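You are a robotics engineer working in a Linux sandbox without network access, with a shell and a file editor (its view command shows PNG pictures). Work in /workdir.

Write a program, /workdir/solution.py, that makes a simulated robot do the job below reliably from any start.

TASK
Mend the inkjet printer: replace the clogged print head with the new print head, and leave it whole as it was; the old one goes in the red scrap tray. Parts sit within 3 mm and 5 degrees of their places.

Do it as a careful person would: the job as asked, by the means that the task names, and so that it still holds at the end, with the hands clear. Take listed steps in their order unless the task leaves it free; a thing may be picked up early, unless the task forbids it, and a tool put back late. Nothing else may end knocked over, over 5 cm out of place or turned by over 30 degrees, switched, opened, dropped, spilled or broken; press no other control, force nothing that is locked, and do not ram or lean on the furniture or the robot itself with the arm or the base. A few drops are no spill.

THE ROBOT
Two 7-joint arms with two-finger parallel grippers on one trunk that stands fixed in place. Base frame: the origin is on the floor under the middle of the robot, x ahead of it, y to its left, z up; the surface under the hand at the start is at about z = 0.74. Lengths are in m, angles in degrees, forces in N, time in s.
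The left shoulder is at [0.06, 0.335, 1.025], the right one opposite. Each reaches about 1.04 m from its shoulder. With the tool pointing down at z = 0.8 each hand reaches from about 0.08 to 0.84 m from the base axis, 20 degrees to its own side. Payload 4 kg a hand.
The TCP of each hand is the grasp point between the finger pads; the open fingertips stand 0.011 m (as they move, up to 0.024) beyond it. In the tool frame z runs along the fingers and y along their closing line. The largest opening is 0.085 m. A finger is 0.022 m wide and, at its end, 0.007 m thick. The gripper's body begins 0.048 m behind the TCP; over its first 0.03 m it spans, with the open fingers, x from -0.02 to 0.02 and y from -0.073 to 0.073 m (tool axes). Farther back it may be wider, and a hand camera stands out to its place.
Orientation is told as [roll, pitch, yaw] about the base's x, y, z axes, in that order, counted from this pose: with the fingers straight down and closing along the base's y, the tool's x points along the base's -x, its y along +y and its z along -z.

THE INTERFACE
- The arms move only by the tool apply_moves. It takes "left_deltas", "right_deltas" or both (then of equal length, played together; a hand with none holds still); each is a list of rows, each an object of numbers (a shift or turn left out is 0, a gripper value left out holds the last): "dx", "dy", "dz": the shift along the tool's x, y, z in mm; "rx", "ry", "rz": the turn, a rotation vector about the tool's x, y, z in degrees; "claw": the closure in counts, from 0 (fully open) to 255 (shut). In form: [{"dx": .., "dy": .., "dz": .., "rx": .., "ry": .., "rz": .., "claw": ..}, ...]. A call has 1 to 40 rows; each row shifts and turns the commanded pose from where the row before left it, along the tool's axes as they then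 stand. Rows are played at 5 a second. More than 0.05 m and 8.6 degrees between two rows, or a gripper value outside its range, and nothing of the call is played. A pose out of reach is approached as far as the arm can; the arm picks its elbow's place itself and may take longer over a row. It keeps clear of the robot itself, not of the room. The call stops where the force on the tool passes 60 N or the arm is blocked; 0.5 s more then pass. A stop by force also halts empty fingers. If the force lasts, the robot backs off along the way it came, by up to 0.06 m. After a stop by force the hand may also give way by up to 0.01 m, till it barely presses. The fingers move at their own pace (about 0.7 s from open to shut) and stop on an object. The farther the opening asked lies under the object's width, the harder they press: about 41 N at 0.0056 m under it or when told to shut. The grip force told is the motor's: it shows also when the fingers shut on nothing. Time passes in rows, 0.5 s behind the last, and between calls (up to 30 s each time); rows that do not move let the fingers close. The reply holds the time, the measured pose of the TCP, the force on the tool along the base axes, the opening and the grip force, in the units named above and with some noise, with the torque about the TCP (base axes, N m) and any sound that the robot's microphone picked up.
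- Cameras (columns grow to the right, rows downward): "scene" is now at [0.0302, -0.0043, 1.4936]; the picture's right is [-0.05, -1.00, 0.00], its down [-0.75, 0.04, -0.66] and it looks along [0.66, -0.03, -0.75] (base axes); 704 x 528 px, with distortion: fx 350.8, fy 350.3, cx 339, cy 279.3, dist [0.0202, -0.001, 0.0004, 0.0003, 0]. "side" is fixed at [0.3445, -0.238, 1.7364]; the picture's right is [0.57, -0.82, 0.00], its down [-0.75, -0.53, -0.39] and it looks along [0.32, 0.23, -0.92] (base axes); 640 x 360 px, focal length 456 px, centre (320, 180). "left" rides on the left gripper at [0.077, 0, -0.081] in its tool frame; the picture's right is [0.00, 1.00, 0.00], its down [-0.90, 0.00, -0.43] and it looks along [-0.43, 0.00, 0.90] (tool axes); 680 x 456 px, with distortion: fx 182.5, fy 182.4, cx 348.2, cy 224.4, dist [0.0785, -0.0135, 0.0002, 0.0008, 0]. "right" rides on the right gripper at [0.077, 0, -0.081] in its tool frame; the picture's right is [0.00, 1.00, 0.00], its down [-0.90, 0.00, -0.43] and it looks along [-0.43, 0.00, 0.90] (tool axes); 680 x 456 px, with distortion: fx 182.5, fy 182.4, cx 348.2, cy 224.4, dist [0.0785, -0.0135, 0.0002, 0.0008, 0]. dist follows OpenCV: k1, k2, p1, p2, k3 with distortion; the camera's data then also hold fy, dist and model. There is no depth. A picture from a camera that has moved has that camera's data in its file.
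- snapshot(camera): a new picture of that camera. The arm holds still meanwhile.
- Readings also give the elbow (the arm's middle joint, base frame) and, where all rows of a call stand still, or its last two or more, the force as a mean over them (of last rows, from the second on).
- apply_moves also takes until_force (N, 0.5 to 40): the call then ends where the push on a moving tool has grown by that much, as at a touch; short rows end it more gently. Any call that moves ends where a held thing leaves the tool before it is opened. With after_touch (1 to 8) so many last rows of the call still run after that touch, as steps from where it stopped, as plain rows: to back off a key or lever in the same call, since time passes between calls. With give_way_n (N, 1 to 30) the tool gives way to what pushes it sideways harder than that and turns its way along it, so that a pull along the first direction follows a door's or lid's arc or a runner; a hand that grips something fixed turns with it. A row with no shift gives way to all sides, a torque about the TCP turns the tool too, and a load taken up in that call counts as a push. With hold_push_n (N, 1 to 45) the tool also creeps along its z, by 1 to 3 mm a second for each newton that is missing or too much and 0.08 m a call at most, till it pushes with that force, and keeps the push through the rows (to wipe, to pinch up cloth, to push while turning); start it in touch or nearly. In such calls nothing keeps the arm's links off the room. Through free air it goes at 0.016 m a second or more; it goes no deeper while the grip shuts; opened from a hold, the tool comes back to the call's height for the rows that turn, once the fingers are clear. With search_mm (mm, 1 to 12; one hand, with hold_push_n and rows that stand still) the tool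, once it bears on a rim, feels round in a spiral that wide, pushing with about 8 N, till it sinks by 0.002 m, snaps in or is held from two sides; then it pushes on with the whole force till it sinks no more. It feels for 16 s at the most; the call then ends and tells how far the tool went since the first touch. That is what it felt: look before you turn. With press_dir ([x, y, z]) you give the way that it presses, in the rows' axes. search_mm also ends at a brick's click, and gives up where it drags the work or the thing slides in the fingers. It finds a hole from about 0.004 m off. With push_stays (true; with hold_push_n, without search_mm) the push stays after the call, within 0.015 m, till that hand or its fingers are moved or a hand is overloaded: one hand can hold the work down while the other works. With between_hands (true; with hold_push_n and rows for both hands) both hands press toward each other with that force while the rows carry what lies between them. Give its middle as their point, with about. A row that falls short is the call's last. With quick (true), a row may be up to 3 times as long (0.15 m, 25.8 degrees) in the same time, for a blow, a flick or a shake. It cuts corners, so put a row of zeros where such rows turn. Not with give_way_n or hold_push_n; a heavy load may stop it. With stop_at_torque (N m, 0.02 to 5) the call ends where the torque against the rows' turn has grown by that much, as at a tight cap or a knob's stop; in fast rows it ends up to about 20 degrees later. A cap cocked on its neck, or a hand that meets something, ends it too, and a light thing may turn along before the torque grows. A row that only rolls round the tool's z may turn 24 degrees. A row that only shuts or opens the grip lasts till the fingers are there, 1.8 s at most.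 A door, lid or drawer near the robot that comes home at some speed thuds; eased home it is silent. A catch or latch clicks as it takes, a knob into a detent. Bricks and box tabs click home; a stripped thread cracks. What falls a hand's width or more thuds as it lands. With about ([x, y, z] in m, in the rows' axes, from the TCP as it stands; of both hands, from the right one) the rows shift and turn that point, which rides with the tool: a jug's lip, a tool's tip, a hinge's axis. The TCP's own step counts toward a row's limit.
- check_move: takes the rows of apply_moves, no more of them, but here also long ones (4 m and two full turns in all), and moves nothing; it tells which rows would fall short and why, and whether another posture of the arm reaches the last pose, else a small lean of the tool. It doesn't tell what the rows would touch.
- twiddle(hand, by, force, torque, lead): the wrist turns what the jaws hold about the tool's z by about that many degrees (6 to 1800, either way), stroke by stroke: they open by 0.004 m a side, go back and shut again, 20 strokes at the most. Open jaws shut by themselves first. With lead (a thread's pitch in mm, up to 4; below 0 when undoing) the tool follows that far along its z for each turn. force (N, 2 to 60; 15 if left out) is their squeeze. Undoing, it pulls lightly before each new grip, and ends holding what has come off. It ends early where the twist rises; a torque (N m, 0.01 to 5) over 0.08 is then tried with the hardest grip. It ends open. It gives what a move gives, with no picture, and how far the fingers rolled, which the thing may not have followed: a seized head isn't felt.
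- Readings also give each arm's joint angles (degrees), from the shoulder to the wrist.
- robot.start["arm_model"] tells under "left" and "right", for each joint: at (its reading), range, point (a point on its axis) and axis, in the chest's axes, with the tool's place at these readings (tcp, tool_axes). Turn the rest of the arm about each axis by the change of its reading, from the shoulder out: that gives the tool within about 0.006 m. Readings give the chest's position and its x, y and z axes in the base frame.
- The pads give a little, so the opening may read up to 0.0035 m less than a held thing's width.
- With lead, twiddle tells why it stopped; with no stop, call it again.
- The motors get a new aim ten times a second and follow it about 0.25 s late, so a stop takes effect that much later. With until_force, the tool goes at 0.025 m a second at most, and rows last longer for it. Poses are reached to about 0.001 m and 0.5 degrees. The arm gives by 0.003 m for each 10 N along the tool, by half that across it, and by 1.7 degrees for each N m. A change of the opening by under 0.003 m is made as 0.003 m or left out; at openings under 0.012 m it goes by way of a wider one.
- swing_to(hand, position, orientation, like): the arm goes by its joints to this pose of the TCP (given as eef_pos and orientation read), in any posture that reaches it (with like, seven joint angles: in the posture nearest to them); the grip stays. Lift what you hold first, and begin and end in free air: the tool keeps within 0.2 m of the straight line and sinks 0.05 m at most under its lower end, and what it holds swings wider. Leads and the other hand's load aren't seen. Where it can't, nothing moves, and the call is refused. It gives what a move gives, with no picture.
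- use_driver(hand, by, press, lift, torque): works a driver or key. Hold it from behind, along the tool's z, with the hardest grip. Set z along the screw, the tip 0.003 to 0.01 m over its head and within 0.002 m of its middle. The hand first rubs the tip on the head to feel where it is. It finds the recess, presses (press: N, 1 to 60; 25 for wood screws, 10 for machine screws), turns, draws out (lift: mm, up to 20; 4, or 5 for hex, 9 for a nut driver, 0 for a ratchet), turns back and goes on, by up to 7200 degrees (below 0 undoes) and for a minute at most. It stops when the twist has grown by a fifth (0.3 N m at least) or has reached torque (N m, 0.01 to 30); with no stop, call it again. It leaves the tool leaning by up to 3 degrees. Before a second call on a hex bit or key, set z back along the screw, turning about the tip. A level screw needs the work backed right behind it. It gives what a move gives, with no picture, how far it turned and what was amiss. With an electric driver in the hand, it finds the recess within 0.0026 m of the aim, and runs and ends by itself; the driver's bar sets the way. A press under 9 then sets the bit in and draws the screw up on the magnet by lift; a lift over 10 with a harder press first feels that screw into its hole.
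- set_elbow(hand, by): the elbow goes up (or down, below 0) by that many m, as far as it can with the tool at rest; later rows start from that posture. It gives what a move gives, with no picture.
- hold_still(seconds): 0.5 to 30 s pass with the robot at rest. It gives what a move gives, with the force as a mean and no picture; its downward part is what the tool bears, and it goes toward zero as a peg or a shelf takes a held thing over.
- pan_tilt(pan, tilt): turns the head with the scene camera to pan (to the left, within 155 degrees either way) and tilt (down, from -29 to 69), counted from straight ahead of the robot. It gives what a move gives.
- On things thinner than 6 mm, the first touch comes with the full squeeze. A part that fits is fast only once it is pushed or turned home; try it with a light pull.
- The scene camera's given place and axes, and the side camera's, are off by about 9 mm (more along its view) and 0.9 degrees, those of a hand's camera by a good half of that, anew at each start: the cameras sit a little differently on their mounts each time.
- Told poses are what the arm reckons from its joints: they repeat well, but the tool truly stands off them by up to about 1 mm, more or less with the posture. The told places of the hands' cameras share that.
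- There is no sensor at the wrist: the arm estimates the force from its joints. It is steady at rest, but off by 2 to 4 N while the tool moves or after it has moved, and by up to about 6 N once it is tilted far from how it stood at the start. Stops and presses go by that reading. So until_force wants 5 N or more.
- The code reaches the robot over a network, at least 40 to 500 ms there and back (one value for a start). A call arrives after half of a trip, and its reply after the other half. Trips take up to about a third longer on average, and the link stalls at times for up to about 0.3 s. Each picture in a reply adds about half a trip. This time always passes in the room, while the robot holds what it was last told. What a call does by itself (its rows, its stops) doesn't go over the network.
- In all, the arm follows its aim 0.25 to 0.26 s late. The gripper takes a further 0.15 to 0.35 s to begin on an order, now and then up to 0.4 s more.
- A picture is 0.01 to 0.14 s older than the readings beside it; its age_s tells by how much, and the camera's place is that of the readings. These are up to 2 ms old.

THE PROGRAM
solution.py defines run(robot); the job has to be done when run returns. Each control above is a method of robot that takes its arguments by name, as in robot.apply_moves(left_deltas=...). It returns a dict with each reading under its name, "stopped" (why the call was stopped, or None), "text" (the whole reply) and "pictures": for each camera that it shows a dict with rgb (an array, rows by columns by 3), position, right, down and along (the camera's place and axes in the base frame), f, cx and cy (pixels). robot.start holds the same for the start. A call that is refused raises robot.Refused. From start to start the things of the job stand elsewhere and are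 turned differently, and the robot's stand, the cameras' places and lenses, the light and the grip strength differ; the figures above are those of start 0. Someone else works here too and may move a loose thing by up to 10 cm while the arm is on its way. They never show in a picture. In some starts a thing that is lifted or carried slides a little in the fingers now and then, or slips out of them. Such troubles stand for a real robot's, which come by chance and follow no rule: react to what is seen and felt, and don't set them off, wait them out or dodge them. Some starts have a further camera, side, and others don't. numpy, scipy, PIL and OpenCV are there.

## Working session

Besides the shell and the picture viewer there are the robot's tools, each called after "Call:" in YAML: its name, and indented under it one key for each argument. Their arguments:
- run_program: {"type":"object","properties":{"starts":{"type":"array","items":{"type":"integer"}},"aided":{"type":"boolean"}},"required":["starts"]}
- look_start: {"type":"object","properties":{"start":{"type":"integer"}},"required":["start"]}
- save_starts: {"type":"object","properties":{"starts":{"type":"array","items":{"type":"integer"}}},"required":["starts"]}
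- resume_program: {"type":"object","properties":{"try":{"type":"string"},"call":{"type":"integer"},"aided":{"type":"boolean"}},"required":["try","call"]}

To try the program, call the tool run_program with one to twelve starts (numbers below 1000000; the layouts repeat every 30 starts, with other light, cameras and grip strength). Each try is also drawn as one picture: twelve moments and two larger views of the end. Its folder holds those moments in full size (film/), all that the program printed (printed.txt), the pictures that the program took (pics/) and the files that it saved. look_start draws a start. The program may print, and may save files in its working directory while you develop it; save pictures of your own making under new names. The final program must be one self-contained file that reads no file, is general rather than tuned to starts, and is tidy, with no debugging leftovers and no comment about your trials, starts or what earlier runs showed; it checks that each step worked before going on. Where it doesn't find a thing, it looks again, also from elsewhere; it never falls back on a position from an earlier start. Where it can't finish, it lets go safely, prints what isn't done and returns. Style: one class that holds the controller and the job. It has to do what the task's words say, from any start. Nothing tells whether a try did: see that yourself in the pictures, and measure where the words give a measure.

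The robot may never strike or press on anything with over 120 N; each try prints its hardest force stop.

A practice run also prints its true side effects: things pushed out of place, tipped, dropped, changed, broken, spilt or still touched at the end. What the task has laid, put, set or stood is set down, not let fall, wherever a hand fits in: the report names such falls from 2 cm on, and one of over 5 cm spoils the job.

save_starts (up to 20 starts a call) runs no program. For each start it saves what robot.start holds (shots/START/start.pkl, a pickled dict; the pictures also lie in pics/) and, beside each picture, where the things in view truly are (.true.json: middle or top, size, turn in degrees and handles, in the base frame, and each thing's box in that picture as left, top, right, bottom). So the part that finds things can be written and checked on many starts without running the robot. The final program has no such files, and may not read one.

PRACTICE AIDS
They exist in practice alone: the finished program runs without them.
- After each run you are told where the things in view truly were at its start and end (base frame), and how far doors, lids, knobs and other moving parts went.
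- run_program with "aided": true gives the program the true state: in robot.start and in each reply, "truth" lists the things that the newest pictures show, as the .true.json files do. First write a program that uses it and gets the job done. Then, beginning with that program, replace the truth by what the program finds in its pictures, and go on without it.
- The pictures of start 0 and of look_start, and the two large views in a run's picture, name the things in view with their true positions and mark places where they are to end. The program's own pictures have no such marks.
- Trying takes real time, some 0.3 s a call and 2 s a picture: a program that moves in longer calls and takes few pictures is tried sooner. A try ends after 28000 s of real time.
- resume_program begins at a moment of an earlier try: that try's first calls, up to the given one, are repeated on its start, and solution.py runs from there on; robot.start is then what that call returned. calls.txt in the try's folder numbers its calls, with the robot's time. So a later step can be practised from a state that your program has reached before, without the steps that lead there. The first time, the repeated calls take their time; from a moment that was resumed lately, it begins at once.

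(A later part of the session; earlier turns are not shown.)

View /workdir/dev/ends_044.png

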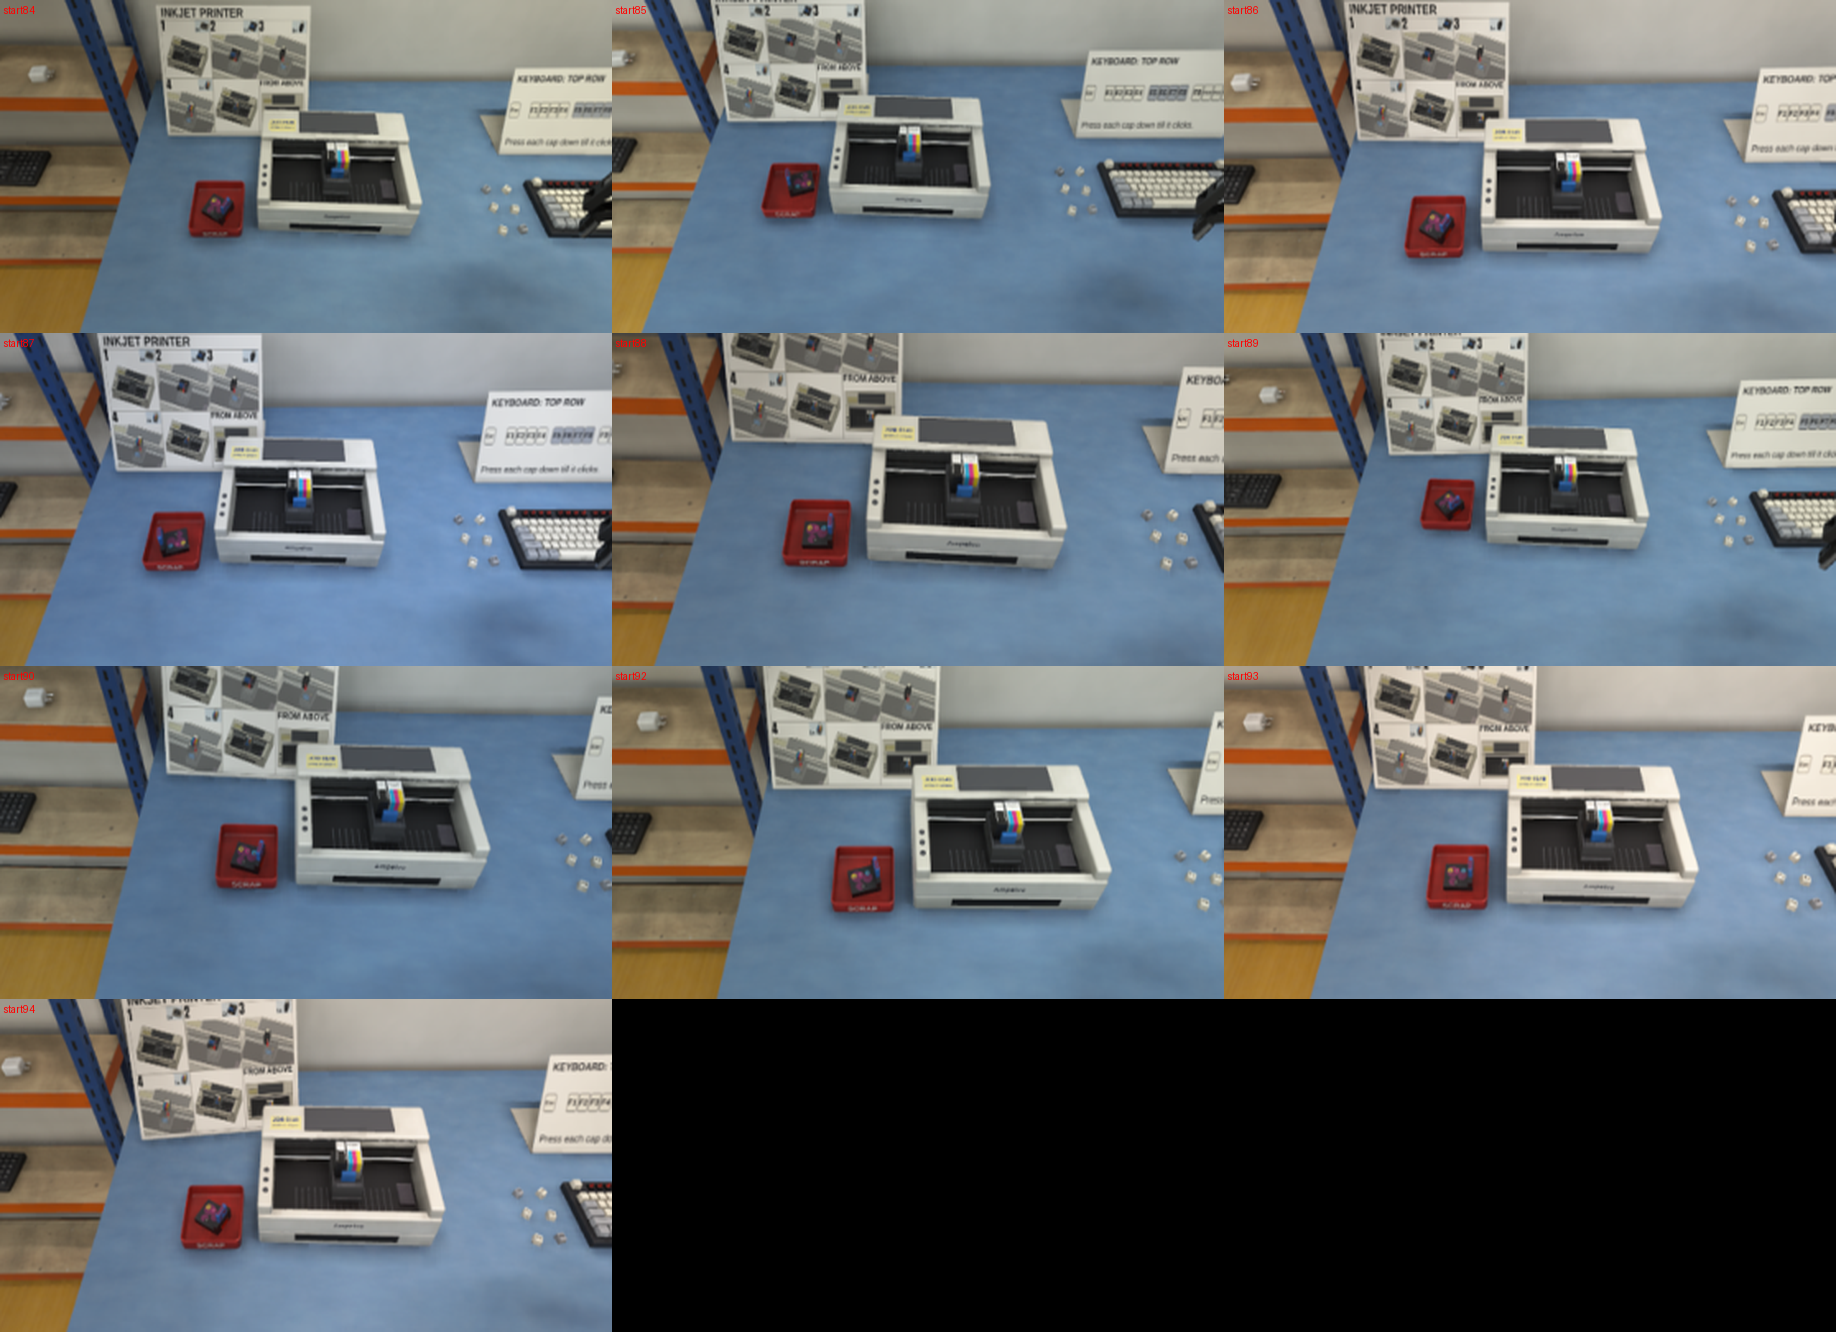

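```bash
cd /workdir && grep -nE '^class |^def |^import|^from' solution.py; grep -niE 'trial|start [0-9]|earlier run|debug|truth|todo' solution.py; python3 -m pyflakes solution.py 2>&1 | head; sed -n 1130,1582p solution.py
```

```text
8:import contextlib
9:import functools
10:import itertools
11:from types import SimpleNamespace
13:import cv2
14:import numpy as np
15:from scipy.spatial import ConvexHull
16:from scipy.spatial.transform import Rotation
34:def rigid(shift=(0, 0, 0), turn=(0, 0, 0)):
44:def inverse(pose):
48:def place(pose, points):
53:def shifted(pose, shift):
57:def nudged(pose, shift, turn):
62:def turn_of(pose):
66:def yaw_of(pose):
70:def tilt_of(pose):
74:def yawed(angles):
78:def gap(first, second):
84:def close(first, second, distance, angle):
88:def alike(poses, pose):
94:def unit(vectors):
98:def grid(*axes):
103:def spread(low, high, pitch):
111:def blocks(rows, marks=(), dots=()):
123:def within(box, points, margin=0.0):
127:def paint_at(shape, points):
140:def add_skin(shape, pitch):
154:def add_outline(shape, pitch, rounded):
182:def resting_turns(corners):
192:def underside(shape, poses):
197:def with_yaws(turns, step=15):
202:def model(rows, marks=(), dots=(), pitch=2.5, rounded=0.0):
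212:def cast(things, origin, rays, table=True):
233:def head_model(stains=(), smears=()):
242:def cartridge_model(half, body, stripes):
274:def tip_length(width):
279:def gripper_shape(width):
295:def make_view(picture, correction, blockers):
313:def project(view, points):
319:def rays_through(view, pixels):
324:def look_up(image, pixels):
330:def unblocked(view, pixels, distances):
341:def match_edges(view, shape, pose, things, span):
376:def unpack(states, slack, pivot, mount_slack):
384:def fit(views, group, others, slack, pivot, mount_slack=(0,) * 6, state=np.zeros(12), spans=(5, 3, 2, 2)):
423:def map_points(step=1):
429:def map_at(chart, points):
433:def disc(radius):
437:def relief(things):
448:def rise_needed(heights, poses, points):
457:def chart_clutter(view, things):
480:def likelihoods(colours):
491:def predict(view, things):
499:def weigh(view, things, bulk):
518:def glimpse(view, points):
525:def evidence(views, shape, poses, count):
545:def shortlist(views, shape, poses, keep):
557:def jostled(views, shape, poses, slack):
569:def rough_state(views, group, slack, pivot, mount_slack):
585:def resting_poses(views, shape, turns, places, heights):
603:def colour_agreement(views, thing, others):
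628:def refine(views, shape, pose, others, slack, axes=np.eye(4)):
642:def best_sighting(views, shape, poses, others, slack):
646:def likeliest(sightings):
650:def best_way_round(views, shape, sighting, turns, others, slack, margin=0.0):
660:def recognise(views, shape, turns, places, others, slack):
677:def tool_pose(point, yaw, lean=(0, 0, 0)):
682:def azimuth_of(vectors):
686:def posture(hand, poses):
692:def effort(hand, poses):
705:def between(hand, start, end, pitch):
718:def steps_through(hand, waypoints, pitch):
722:def rows_along(poses):
728:def widened(heights, margin):
732:def detour(hand, start, end, heights):
744:def route(hand, waypoints, points, heights, pitch):
753:def viewpoints(hand, middle, aside, points, heights):
767:def gripper_points(millimetres):
778:def grasps_of(name):
797:def clear_of(heights, poses, width, gape):
804:def grasp_efforts(grasp, poses, heights):
815:def fit_to_seat(name, grip):
839:class Setback(Exception):
843:class Impasse(Exception):
847:class PrinterRepair:
1581:def run(robot):
393:        trial, _, seen = arrange(state)
394:        step = trial @ inverse(motion)
563:        trials = nudged(poses[:, None], moves[..., :3] * MM, moves[..., 3:])
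564:        scores = evidence(views, shape, trials.reshape(-1, 4, 4), 200).reshape(len(poses), -1)
565:        poses = trials[np.arange(len(poses)), scores.argmax(1)]
python3.13: No module named pyflakes
        if not views or not self.align("left", views, (0.7, 0.7, 0.5, 0.03, 0.03, 0.1), RAW_MOUNT):
            print("The left camera could not be checked against the printer.")

    def confirm(self, name, views):
        """Checks in close views that a thing is where it is believed to be, and trues its pose."""
        shape, pose, others = SHAPES[name], self.places[name], self.things(name) + self.load()
        if name == "printer" or name in self.seated():
            if not self.align("right", views, (1.5, 1.5, 0.3, 0.03, 0.03, 0.4)):
                self.measure_printer(TRUED_MOUNT)
                raise Setback("the printer has shifted")
            return
        for view in views:
            weigh(view, others, self.bulk)
        steps = grid(*[np.arange(-12, 13, 3) * MM] * 2, [0], [0], [0], np.arange(-15, 16, 5))
        poses = nudged(pose, steps[:, :3], steps[:, 3:])
        slack = FLAT if self.lies_flat(name) else (2, 2, 1, 2, 2, 2)
        sighting = best_sighting(views, shape, [pose, *shortlist(views, shape, poses, 2)], others, slack)
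        if slack == FLAT and name not in ("tray", self.vouched):
            twin = best_way_round(views, shape, sighting, shape.rests, others, FLAT, margin=0.8)
            if twin.sure and twin is not sighting:
                self.places[name], self.vouched = twin.pose, name
                views = views + self.weighed(self.look_around(twin.pose[:3, 3], aside=0.13), name)
                twin = refine(views, shape, twin.pose, others, FLAT)
                self.places[name] = best_way_round(views, shape, twin, shape.rests, others, FLAT).pose
                raise Setback(f"the {name} lies another way round")
        if sighting.sure:
            self.places[name] = sighting.pose
        elif self.vouched != name:
            self.lost = name, pose[:3, 3]
            raise Setback(f"the {name} is not where it was")

    def inspect(self, name, middle):
        """Sightings of a thing, lying in any way, in fresh views of a place."""
        views, shape = self.weighed(self.look_around(middle)), SHAPES[name]
        if not views:
            return []
        if name == "tray":
            return [self.search(name, views, middle, 0.14, 0.006, with_yaws(np.eye(4)), FLAT)]
        tipped = self.search(name, views, middle, 0.14, 0.006, ALL_TURNS, TIPPED)
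        tipped.merit -= 0.06
        return [self.search(name, views, middle, 0.14, 0.006, with_yaws(shape.rests), FLAT), tipped,
                refine(views, shape, self.seat(name), self.things(), (1, 1, 1.5, 1, 1, 1))]

    def hideouts(self, name, last):
        """Where to look for a lost thing: where it last was, where the head camera suggests, then all round."""
        yield last
        if not self.held:
            self.park("left", "right")
        views = self.weighed([self.look("scene")])
        yield self.search(name, views, last, 0.5, 0.008, with_yaws(SHAPES[name].rests, 30), FLAT).pose[:3, 3]
        printer = self.places["printer"]
        places = place(printer, grid([-0.22, -0.03, 0.16], [-0.3, -0.1, 0.1, 0.3, 0.5], [0.05]))
        yield from sorted(places, key=lambda middle: np.linalg.norm(middle - last))

    def seek(self, name, middle):
        """The sure sightings of a thing near a place; what might be it is looked at again from nearer by."""
        sightings, closer = self.inspect(name, middle), []
        best = likeliest(sightings)
        if best and best.merit > 1.6 and (not best.sure or np.linalg.norm(best.pose[:2, 3] - middle[:2]) > 0.06):
            closer = self.inspect(name, best.pose[:3, 3])
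        return [found for found in closer if found.sure] or [found for found in sightings if found.sure]

    def hunt(self):
        """Looks for the lost thing; a faint sighting counts only when there is no plain one round about."""
        name, last = self.lost
        before, sightings = self.places.get(name), []
        middle = np.append(last[:2], map_at(self.heights(name), last) + 0.02)
        for count, middle in enumerate(self.hideouts(name, middle)):
            self.places.pop(name, None)
            sightings += self.seek(name, middle)
            if sightings and (likeliest(sightings).plain or count > 5):
                break
        if not sightings:
            raise Impasse(f"the {name} is not to be found")
        pose = likeliest(sightings).pose
        self.places[name], self.lost = pose, None
        self.vouched = name if before is not None and gap(before, pose)[0] < 0.008 else None
        near = np.linalg.norm((map_points() - pose[:3, 3]) * LEVEL, axis=-1) < 0.1
        self.clutter[near & ~self.bulk] = TABLE_Z  # it may have been charted as clutter

    def see_grip(self, view):
        """The pose of the held part in the tool's frame, as the hand's camera has it; None if it is unclear."""
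        shape, tool, others = SHAPES[self.held.name], self.tool(self.held.hand), self.things()
        known = tool @ self.held.grip
        poses = [known, *shortlist(self.weighed([view]), shape, tool @ SLIDES @ self.held.grip, 3)]
        best = max((refine([view], shape, pose, others, SLIDE, tool) for pose in poses),
                   key=lambda sighting: sighting.edges + sighting.colours - 8 * gap(known, sighting.pose)[0])
        return inverse(tool) @ best.pose if best.edges > 0.5 and best.colours > 0.4 else None

    def track_grip(self, view):
        """Follows a slide of the held part by how its look has changed."""
        held, seen = self.held, self.see_grip(view)
        if seen is not None and not close(held.seen, seen, 2 * MM, 5):
            held.grip, held.seen = seen @ inverse(held.seen) @ held.grip, seen

    # ------------------------------------------------------------ choosing

    def cost(self, hand, poses):
        """The effort of tool poses, more near those that have failed."""
        return effort(hand, poses) + 4 * sum(alike(poses, pose) for owner, pose in self.shunned if owner == hand)

    def destinations(self, name, goal):
        """Poses in which a part may be set down, each with the cost of all the grasps from there to its goal."""
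        shape, grasps, heights = SHAPES[name], grasps_of(name), widened(self.heights(name), CELL)
        turns = with_yaws(shape.rests)
        turns[:, 2, 3] = -underside(shape, turns)
        wish = place(self.places["printer"], np.array([STAGING[name]]))[0]
        spots = wish * LEVEL + grid(np.arange(-0.18, 0.19, 0.03), np.arange(-0.18, 0.4, 0.03), [TABLE_Z])
        spots = spots[map_at(widened(heights + self.bulk, 0.06), spots) < TABLE_Z + 0.005]
        by_wish, by_midfield = (np.argsort(np.linalg.norm(spots - point, axis=1)) for point in (wish, MIDFIELD))
        spots = spots[np.union1d(by_wish[:14], by_midfield[:12:2])]
        poses = shifted(turns, spots[:, None]).reshape(-1, 4, 4)
        stops = 7 + 10 * np.linalg.norm((poses[:, :3, 3] - wish) * LEVEL, axis=1)
        stops += 6 * sum(alike(poses, pose) for pose in self.left_behind)
        finisher = "left" if goal == "tray" else "right"
        handy = np.min([effort(finisher, poses @ grasp.pose) for grasp in grasps if grasp.seating], 0)
        costs = stops + np.where(tilt_of(poses) < 1, np.minimum(handy, 6), 60)
        on_table = len(poses)
        if goal == "tray":
            poses = np.concatenate([poses, self.places["tray"] @ shifted(turns, 0.004 * UP)])
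            stops, costs = np.append(stops, np.full(len(turns), np.inf)), np.append(costs, tilt_of(turns) / 90)
        efforts = np.concatenate([grasp_efforts(grasp, poses, heights) for grasp in grasps])
        for _ in range(3):
            costs = np.minimum(costs, stops + (efforts + (efforts + costs).min(1, keepdims=True)).min(0))
        return SimpleNamespace(poses=poses, costs=costs, on_table=on_table, heights=heights)

    def best_put(self, name, goal, hand, grip, width, choices):
        """Where a part held in this way is best set down: cost, pose and what takes it (None for the table)."""
        puts = [(np.inf, None, None)]
        if goal == "printer" and hand == "right" and fit_to_seat(name, grip):
            puts.append((self.cost(hand, self.seat(name) @ inverse(grip)), self.seat(name), "printer"))
        tools = choices.poses @ inverse(grip)
        costs = choices.costs + self.cost(hand, tools)
        order = np.argsort(costs)[:np.isfinite(costs).sum()]
        for batch in np.array_split(order, len(order) // 8 + 1):
            batch = batch[clear_of(choices.heights, tools[batch], width, 0.012)]
            if len(batch):
                best = batch[0]
                puts.append((costs[best], choices.poses[best], "tray" if best >= choices.on_table else None))
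                break
        return min(puts, key=lambda put: put[0])

    def best_pick(self, name, goal):
        """The hand, the grasp and the fingers' gape that serve best to take a part on toward its goal."""
        pose, grasps = self.places[name], grasps_of(name)
        if name in self.seated():  # with the camera away from the hand that holds the printer down
            return "right", next(grasp for grasp in grasps if grasp.seating and grasp.pose[1, 0] < 0), 0.018
        choices, tools = self.destinations(name, goal), pose @ np.array([grasp.pose for grasp in grasps])
        picks = []
        for hand in SHOULDERS:
            costs = self.cost(hand, tools)
            for k in np.flatnonzero(costs < np.inf):
                grasp, tool = grasps[k], tools[k:k + 1]
                gape = next((gape for gape in GAPES if clear_of(choices.heights, tool, grasp.width, gape)[0]), None)
                if gape:
                    put = self.best_put(name, goal, hand, inverse(grasp.pose), grasp.width, choices)
                    picks.append((costs[k] + grasp.cost - 200 * gape + put[0], hand, grasp, gape))
        best = min(picks, key=lambda pick: pick[0], default=[np.inf])
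        return best[1:] if best[0] < np.inf else None

    def best_rake(self, name):
        """The hand, its pose on a part's top and the stroke that take the part toward more room."""
        shape, pose, heights = SHAPES[name], self.places[name], self.heights(name)
        skin, ways = place(pose, shape.skin), 0.035 * yawed(np.arange(0, 360, 15))[:, :3, 0]
        room = cv2.distanceTransform(np.uint8(heights < skin[:, 2].min() + 0.008), cv2.DIST_L2, 3)
        way = ways[np.sqrt(map_at(room, skin + 0.6 * ways[:, None])).mean(1).argmax()]
        turns = grid(np.arange(0, 360, 30), *[np.arange(-30, 31, 15)] * 2, [0])
        poses = tool_pose(pose[:3, 3] - 0.35 * way, turns[:, 0], turns[:, 1:]) @ TIPS
        poses[:, 2, 3] += rise_needed(relief([(shape, pose)]), poses, gripper_points(0))
        clear = clear_of(heights, poses, 0, 0) & clear_of(heights, shifted(poses, way), 0, 0)
        costs = {hand: np.where(clear, self.cost(hand, poses), np.inf) for hand in SHOULDERS}
        hand = min(costs, key=lambda hand: costs[hand].min())
        if costs[hand].min() == np.inf:
            raise Impasse(f"the {name} lies where it cannot be taken")
        return hand, poses[costs[hand].argmin()], way

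    # ------------------------------------------------------------ taking and putting

    def rake(self, name):
        """Draws a part out of a tight spot, with the shut fingertips pressed on its top."""
        hand, start, way = self.best_rake(name)
        self.make_way_for(hand)
        self.set_opening(hand, 0)
        self.travel(hand, start @ STANDOFF)
        self.lost = name, self.places[name][:3, 3]
        if self.feel(hand, start @ rigid((0, 0, 0.01))) < 0.02:
            tool = self.tool(hand)
            self.bear_down(hand, STILL + rows_along(steps_through(hand, [tool, shifted(tool, way)], 0.003)), 10)
        self.glide(hand, self.tool(hand) @ STANDOFF)

    def pick(self, name, goal):
        choice = self.best_pick(name, goal)
        if not choice:
            self.rake(name)
            raise Setback(f"the {name} lay too tight for the fingers")
        hand, grasp, gape = choice
        self.make_way_for(hand)
        self.set_opening(hand, grasp.width + gape)
        self.travel(hand, self.places[name] @ grasp.pose @ STANDOFF)
        self.confirm(name, [self.look(hand)])
        target = self.places[name] @ grasp.pose
        self.settle(hand, target @ STANDOFF)
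        self.vouched, seated = None, name in self.seated()
        short = self.feel(hand, target, 7)
        if short < 0.003:
            self.settle(hand, target)
            resting = self.force(hand)
            self.set_opening(hand, 0)
            if abs(self.width(hand) - grasp.width) < 0.004:
                self.left_behind.append(self.places.pop(name))
                grip = inverse(self.tool(hand)) @ self.left_behind[-1]
                self.held = SimpleNamespace(name=name, hand=hand, grip=grip, seen=grip, width=grasp.width, gape=gape)
                self.take_hold(seated, resting)
                return
        self.shunned.append((hand, target))
        self.lost, self.knocked = (name, self.places[name][:3, 3]), short > 0.01
        self.let_go(hand, grasp.width + gape)
        raise Setback(f"the fingers missed the {name}")

    def take_hold(self, seated, resting):
        """Notes how the part just gripped looks in the hand, and pulls it free if it sits in the printer."""
        held = self.held
        seen = self.see_grip(self.look(held.hand))
        if seen is not None:
            held.seen = seen
            if not seated and not close(held.grip, seen, 0.005, 6):
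                held.grip = seen
        if seated and not self.pull_free(resting):
            self.readings = self.robot.set_elbow(hand="right", by=-0.1)
            raise Setback(f"the {held.name} did not come off")

    def pull_free(self, resting):
        """Holds the printer down with the left hand while the right one pulls its part up, or else lets it sit."""
        held, free = self.held, False
        above = shifted(self.places["printer"] @ BRACE, 0.015 * UP)
        try:
            self.set_opening("left", 0)
            self.travel("left", above @ STANDOFF @ STANDOFF)
            self.settle("left", above)
            if 0.005 < self.feel("left", shifted(above, -0.027 * UP)) < 0.02:
                self.bear_down("left", STILL * 3, 18, push_stays=True)
                free = self.strain(3 * MM, resting, "pop")
            self.glide("left", above @ STANDOFF @ STANDOFF, 0.02)
        finally:
            if self.held and not free:
                self.places[held.name] = self.seat(held.name)
                self.let_go("right", held.width + held.gape)
            self.park("left")
        return free

    def strain(self, step, resting, sound):
        """Pulls or pushes the held part in small upright steps till it gives, then takes the load off."""
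        start = aim = self.tool("right")
        lever, self.sounds = start[:3, :3] @ self.held.grip[:3, 3], ""
        for _ in range(16):
            load = self.force("right") - resting
            gave = sound in self.sounds or self.tool("right")[2, 3] - start[2, 3] > 0.008
            if gave or abs(load[2]) > 51:
                break
            if step > 0:  # eases sideways loads, which would jam the part
                before, aim = aim, shifted(aim, np.clip(0.15 * load * LEVEL, -1, 1) * MM + (0.07 * step, 0, step))
            else:  # tips the wrist as it gives, so that the push stays on the part's middle
                before, aim = aim, nudged(aim, step * UP, 9 * np.cross(UP, lever))
            self.steer("right", before, aim)
        self.steer("right", aim, self.tool("right"))
        return gave

    def put(self, goal):
        held = self.held
        hand, name, choices = held.hand, held.name, self.destinations(held.name, goal)
        choices.heights -= 2.5 * MM  # a grip is never quite as planned, so a fingertip may touch down first
        cost, pose, taker = self.best_put(name, goal, hand, held.grip, held.width, choices)
        if cost == np.inf:
            self.shunned.append((hand, self.tool(hand)))
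            self.lay_down()
            raise Setback(f"the {name} could not be put anywhere as it was held")
        self.make_way_for(hand)
        hover = pose @ inverse(held.grip)
        rise = rise_needed(self.ceiling(hand), hover[None], self.bulk_of(hand))[0]
        self.travel(hand, shifted(hover, rise * UP))
        view = self.look(hand)
        self.track_grip(view)
        if taker:
            before = self.places[taker]
            self.confirm(taker, [view])
            pose = self.places[taker] @ inverse(before) @ pose
        target = pose @ inverse(held.grip)
        if gap(hover, target)[0] > 0.02 or taker == "printer" and not fit_to_seat(name, held.grip):
            raise Setback(f"the {name} has slid in the fingers")
        if taker == "printer":
            self.insert(target, rise)
            self.latched.add(name)
        else:
            self.set_down(target, rise)
        self.places[name] = pose
        self.shunned.clear()
        self.let_go(hand, held.width + 0.016)
        self.confirm(name, [self.look(hand)])

    def set_down(self, target, rise):
        hand = self.held.hand
        self.glide(hand, shifted(target, rise * UP))
        if self.feel(hand, shifted(target, -0.015 * UP)) > 0.03:
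            self.shunned.append((hand, target))
            self.glide(hand, shifted(self.tool(hand), 0.01 * UP))
            raise Setback(f"something lies where the {self.held.name} was to go")

    def lay_down(self):
        """Gives up the held part; if the fingers still have it, or catch it again, it is lowered on what is below."""
        held, self.held = self.held, None
        self.lost = held.name, (self.tool(held.hand) @ held.grip)[:3, 3]
        self.play(held.hand, STILL * 3)
        if self.width(held.hand) > 0.003:
            self.feel(held.hand, shifted(self.tool(held.hand), -0.2 * UP))
            self.let_go(held.hand, held.width + held.gape)

    def insert(self, target, rise):
        """Lowers the held part into its seat, a little aside if it meets the rim, and presses it till it snaps."""
        held = self.held
        for nudge in NUDGES:
            self.settle("right", shifted(target, nudge + rise * UP))
            resting, self.sounds = self.force("right"), ""
            self.feel("right", shifted(target, nudge - 0.015 * UP), 7)
            if place(self.tool("right") @ held.grip, SHAPES[held.name].corners)[:, 2].min() < RIM_Z - 0.006:
                if "snap" in self.sounds or self.strain(-3 * MM, resting, "snap"):
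                    return
                break
            self.glide("right", shifted(target, nudge + rise * UP))
        self.shunned.append(("right", target))
        raise Setback(f"the {held.name} did not go into its seat")

    def bring(self, name, goal):
        """Takes a part to the table, the tray or the printer, by as many grasps as it needs."""
        self.left_behind.clear()
        for _ in range(60):
            try:
                if self.knocked:
                    self.knocked = False
                    self.measure_printer(TRUED_MOUNT)
                elif self.lost:
                    self.hunt()
                elif self.held:
                    self.put(goal)
                elif self.has_arrived(name, goal):
                    return
                else:
                    self.pick(name, goal)
            except Setback as setback:
                print(f"Trying again: {setback}.")
        raise Impasse(f"the {name} could not be brought to the {goal}")

    # ------------------------------------------------------------ the printer as a whole

    def drag(self, target, lift):
        """Takes the right hand to a pose although what it grips holds it back, then takes the load off."""
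        start = self.tool("right")
        path = steps_through("right", [start, shifted(start, lift), shifted(target, lift)], 0.008)
        if not self.play("right", rows_along(path) + STILL):
            lag = np.clip((target - self.tool("right"))[:3, 3], -0.025, 0.025) * LEVEL
            if not self.shift("right", lag):
                self.shift("right", (self.tool("right") - target)[:3, 3] * LEVEL - lag - lift)

    def slide_printer(self, goal):
        """Slides the printer to a pose by its front ledge, gripped in line with its middle."""
        for _ in range(3):
            printer = self.places["printer"]
            way = (inverse(printer) @ goal)[:2, 3]
            if close(printer, goal, 0.012, 3):
                return True
            ledge = tool_pose((-0.092, np.clip(-0.116 * way[1] / (way[0] or MM), -0.105, 0.105), 0.09), 90)
            self.make_way_for("right")
            self.set_opening("right", 0.045)
            self.travel("right", printer @ ledge @ STANDOFF)
            if self.feel("right", printer @ ledge, 7) < 0.006:
                self.set_opening("right", 0)
                if abs(self.width("right") - 0.02) < 0.005:
                    self.drag(goal @ ledge, 0.005 * UP * (way[0] > 0))  # pushing would press it on the table
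                    self.move_printer(rigid((self.tool("right") - printer @ ledge)[:3, 3] * LEVEL))
            self.let_go("right", 0.045)
            self.measure_printer(TRUED_MOUNT)
        return gap(self.places["printer"], goal)[0] < 0.03

    def work_place(self):
        """Where the printer is near enough for the right arm to pull its parts off."""
        outward = self.home[:3, 3] - SHOULDERS["right"]
        slant = np.radians(np.clip(1.6 * azimuth_of(outward), -42, 42))
        poses = shifted(self.home, np.multiply.outer(np.arange(0, -0.25, -0.005), (np.cos(slant), np.sin(slant), 0)))
        reach = np.linalg.norm(poses[:, :2, 3] + 0.01 - SHOULDERS["right"][:2], axis=1)
        return poses[abs(reach - STRONG_REACH).argmin()] if reach[0] > STRONG_REACH else self.home

    def rest_place(self):
        """The printer's first place, or the nearest to it where it does not run into the tray."""
        steps = grid(*[np.arange(-0.03, 0.031, 0.005)] * 2, [0])
        poses, shape = shifted(self.home, steps), SHAPES["printer"]
        heights = widened(relief([(SHAPES["tray"], self.places["tray"])]), 0.008)
        covered = (map_at(heights, place(poses, shape.outline)) > TABLE_Z + MM).sum(1)
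        return poses[(covered + 100 * np.linalg.norm(steps, axis=1)).argmin()]

    # ------------------------------------------------------------ the steps

    def prepare(self):
        """Finds the things, and draws the printer within the arm's strong reach."""
        for hand in PARKED:
            self.swing_home(hand)
        self.places["printer"] = self.spot_printer()
        self.places.update({name: self.seat(name) for name in ("old head", "black cartridge", "colour cartridge")})
        self.measure_printer(RAW_MOUNT)
        self.home = self.places["printer"]
        self.survey()
        self.true_left_camera()
        self.slide_printer(self.work_place())
        self.survey()

    def review(self):
        """Makes sure that the old head still lies in the tray."""
        with contextlib.suppress(Setback):
            views = self.look_around(self.places["tray"][:3, 3])
            for name in ("tray", "old head") if views else ():
                self.confirm(name, views)
        self.bring("old head", "tray")

    def tidy_up(self):
        """Sets down what is still held, slides the printer back and takes the hands away."""
        for _ in range(3):
            try:
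                if self.held:
                    self.lay_down()
                if "tray" in self.places and not self.slide_printer(self.rest_place()):
                    print("Not done: the printer is not back in its place.")
                self.park("left", "right")
                return
            except Exception as reason:
                print(f"Tidying up was held up: {reason}.")
        print("Not done: tidying up.")

    def mend(self):
        steps = [("colour cartridge", "table"), ("black cartridge", "table"), ("old head", "tray"),
                 ("new head", "printer"), ("black cartridge", "printer"), ("colour cartridge", "printer")]
        try:
            self.prepare()
            while steps:
                self.bring(*steps[0])
                steps.pop(0)
            self.review()
            print("The new head and both cartridges are seated, and the old head lies in the tray.")
        except Exception as reason:
            left = ", ".join(f"{name} to the {goal}" for name, goal in steps) or "the last check of the tray"
            print(f"Stopping: {reason}. Not done: {left}.")
        self.tidy_up()


def run(robot):
    PrinterRepair(robot).mend()
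```

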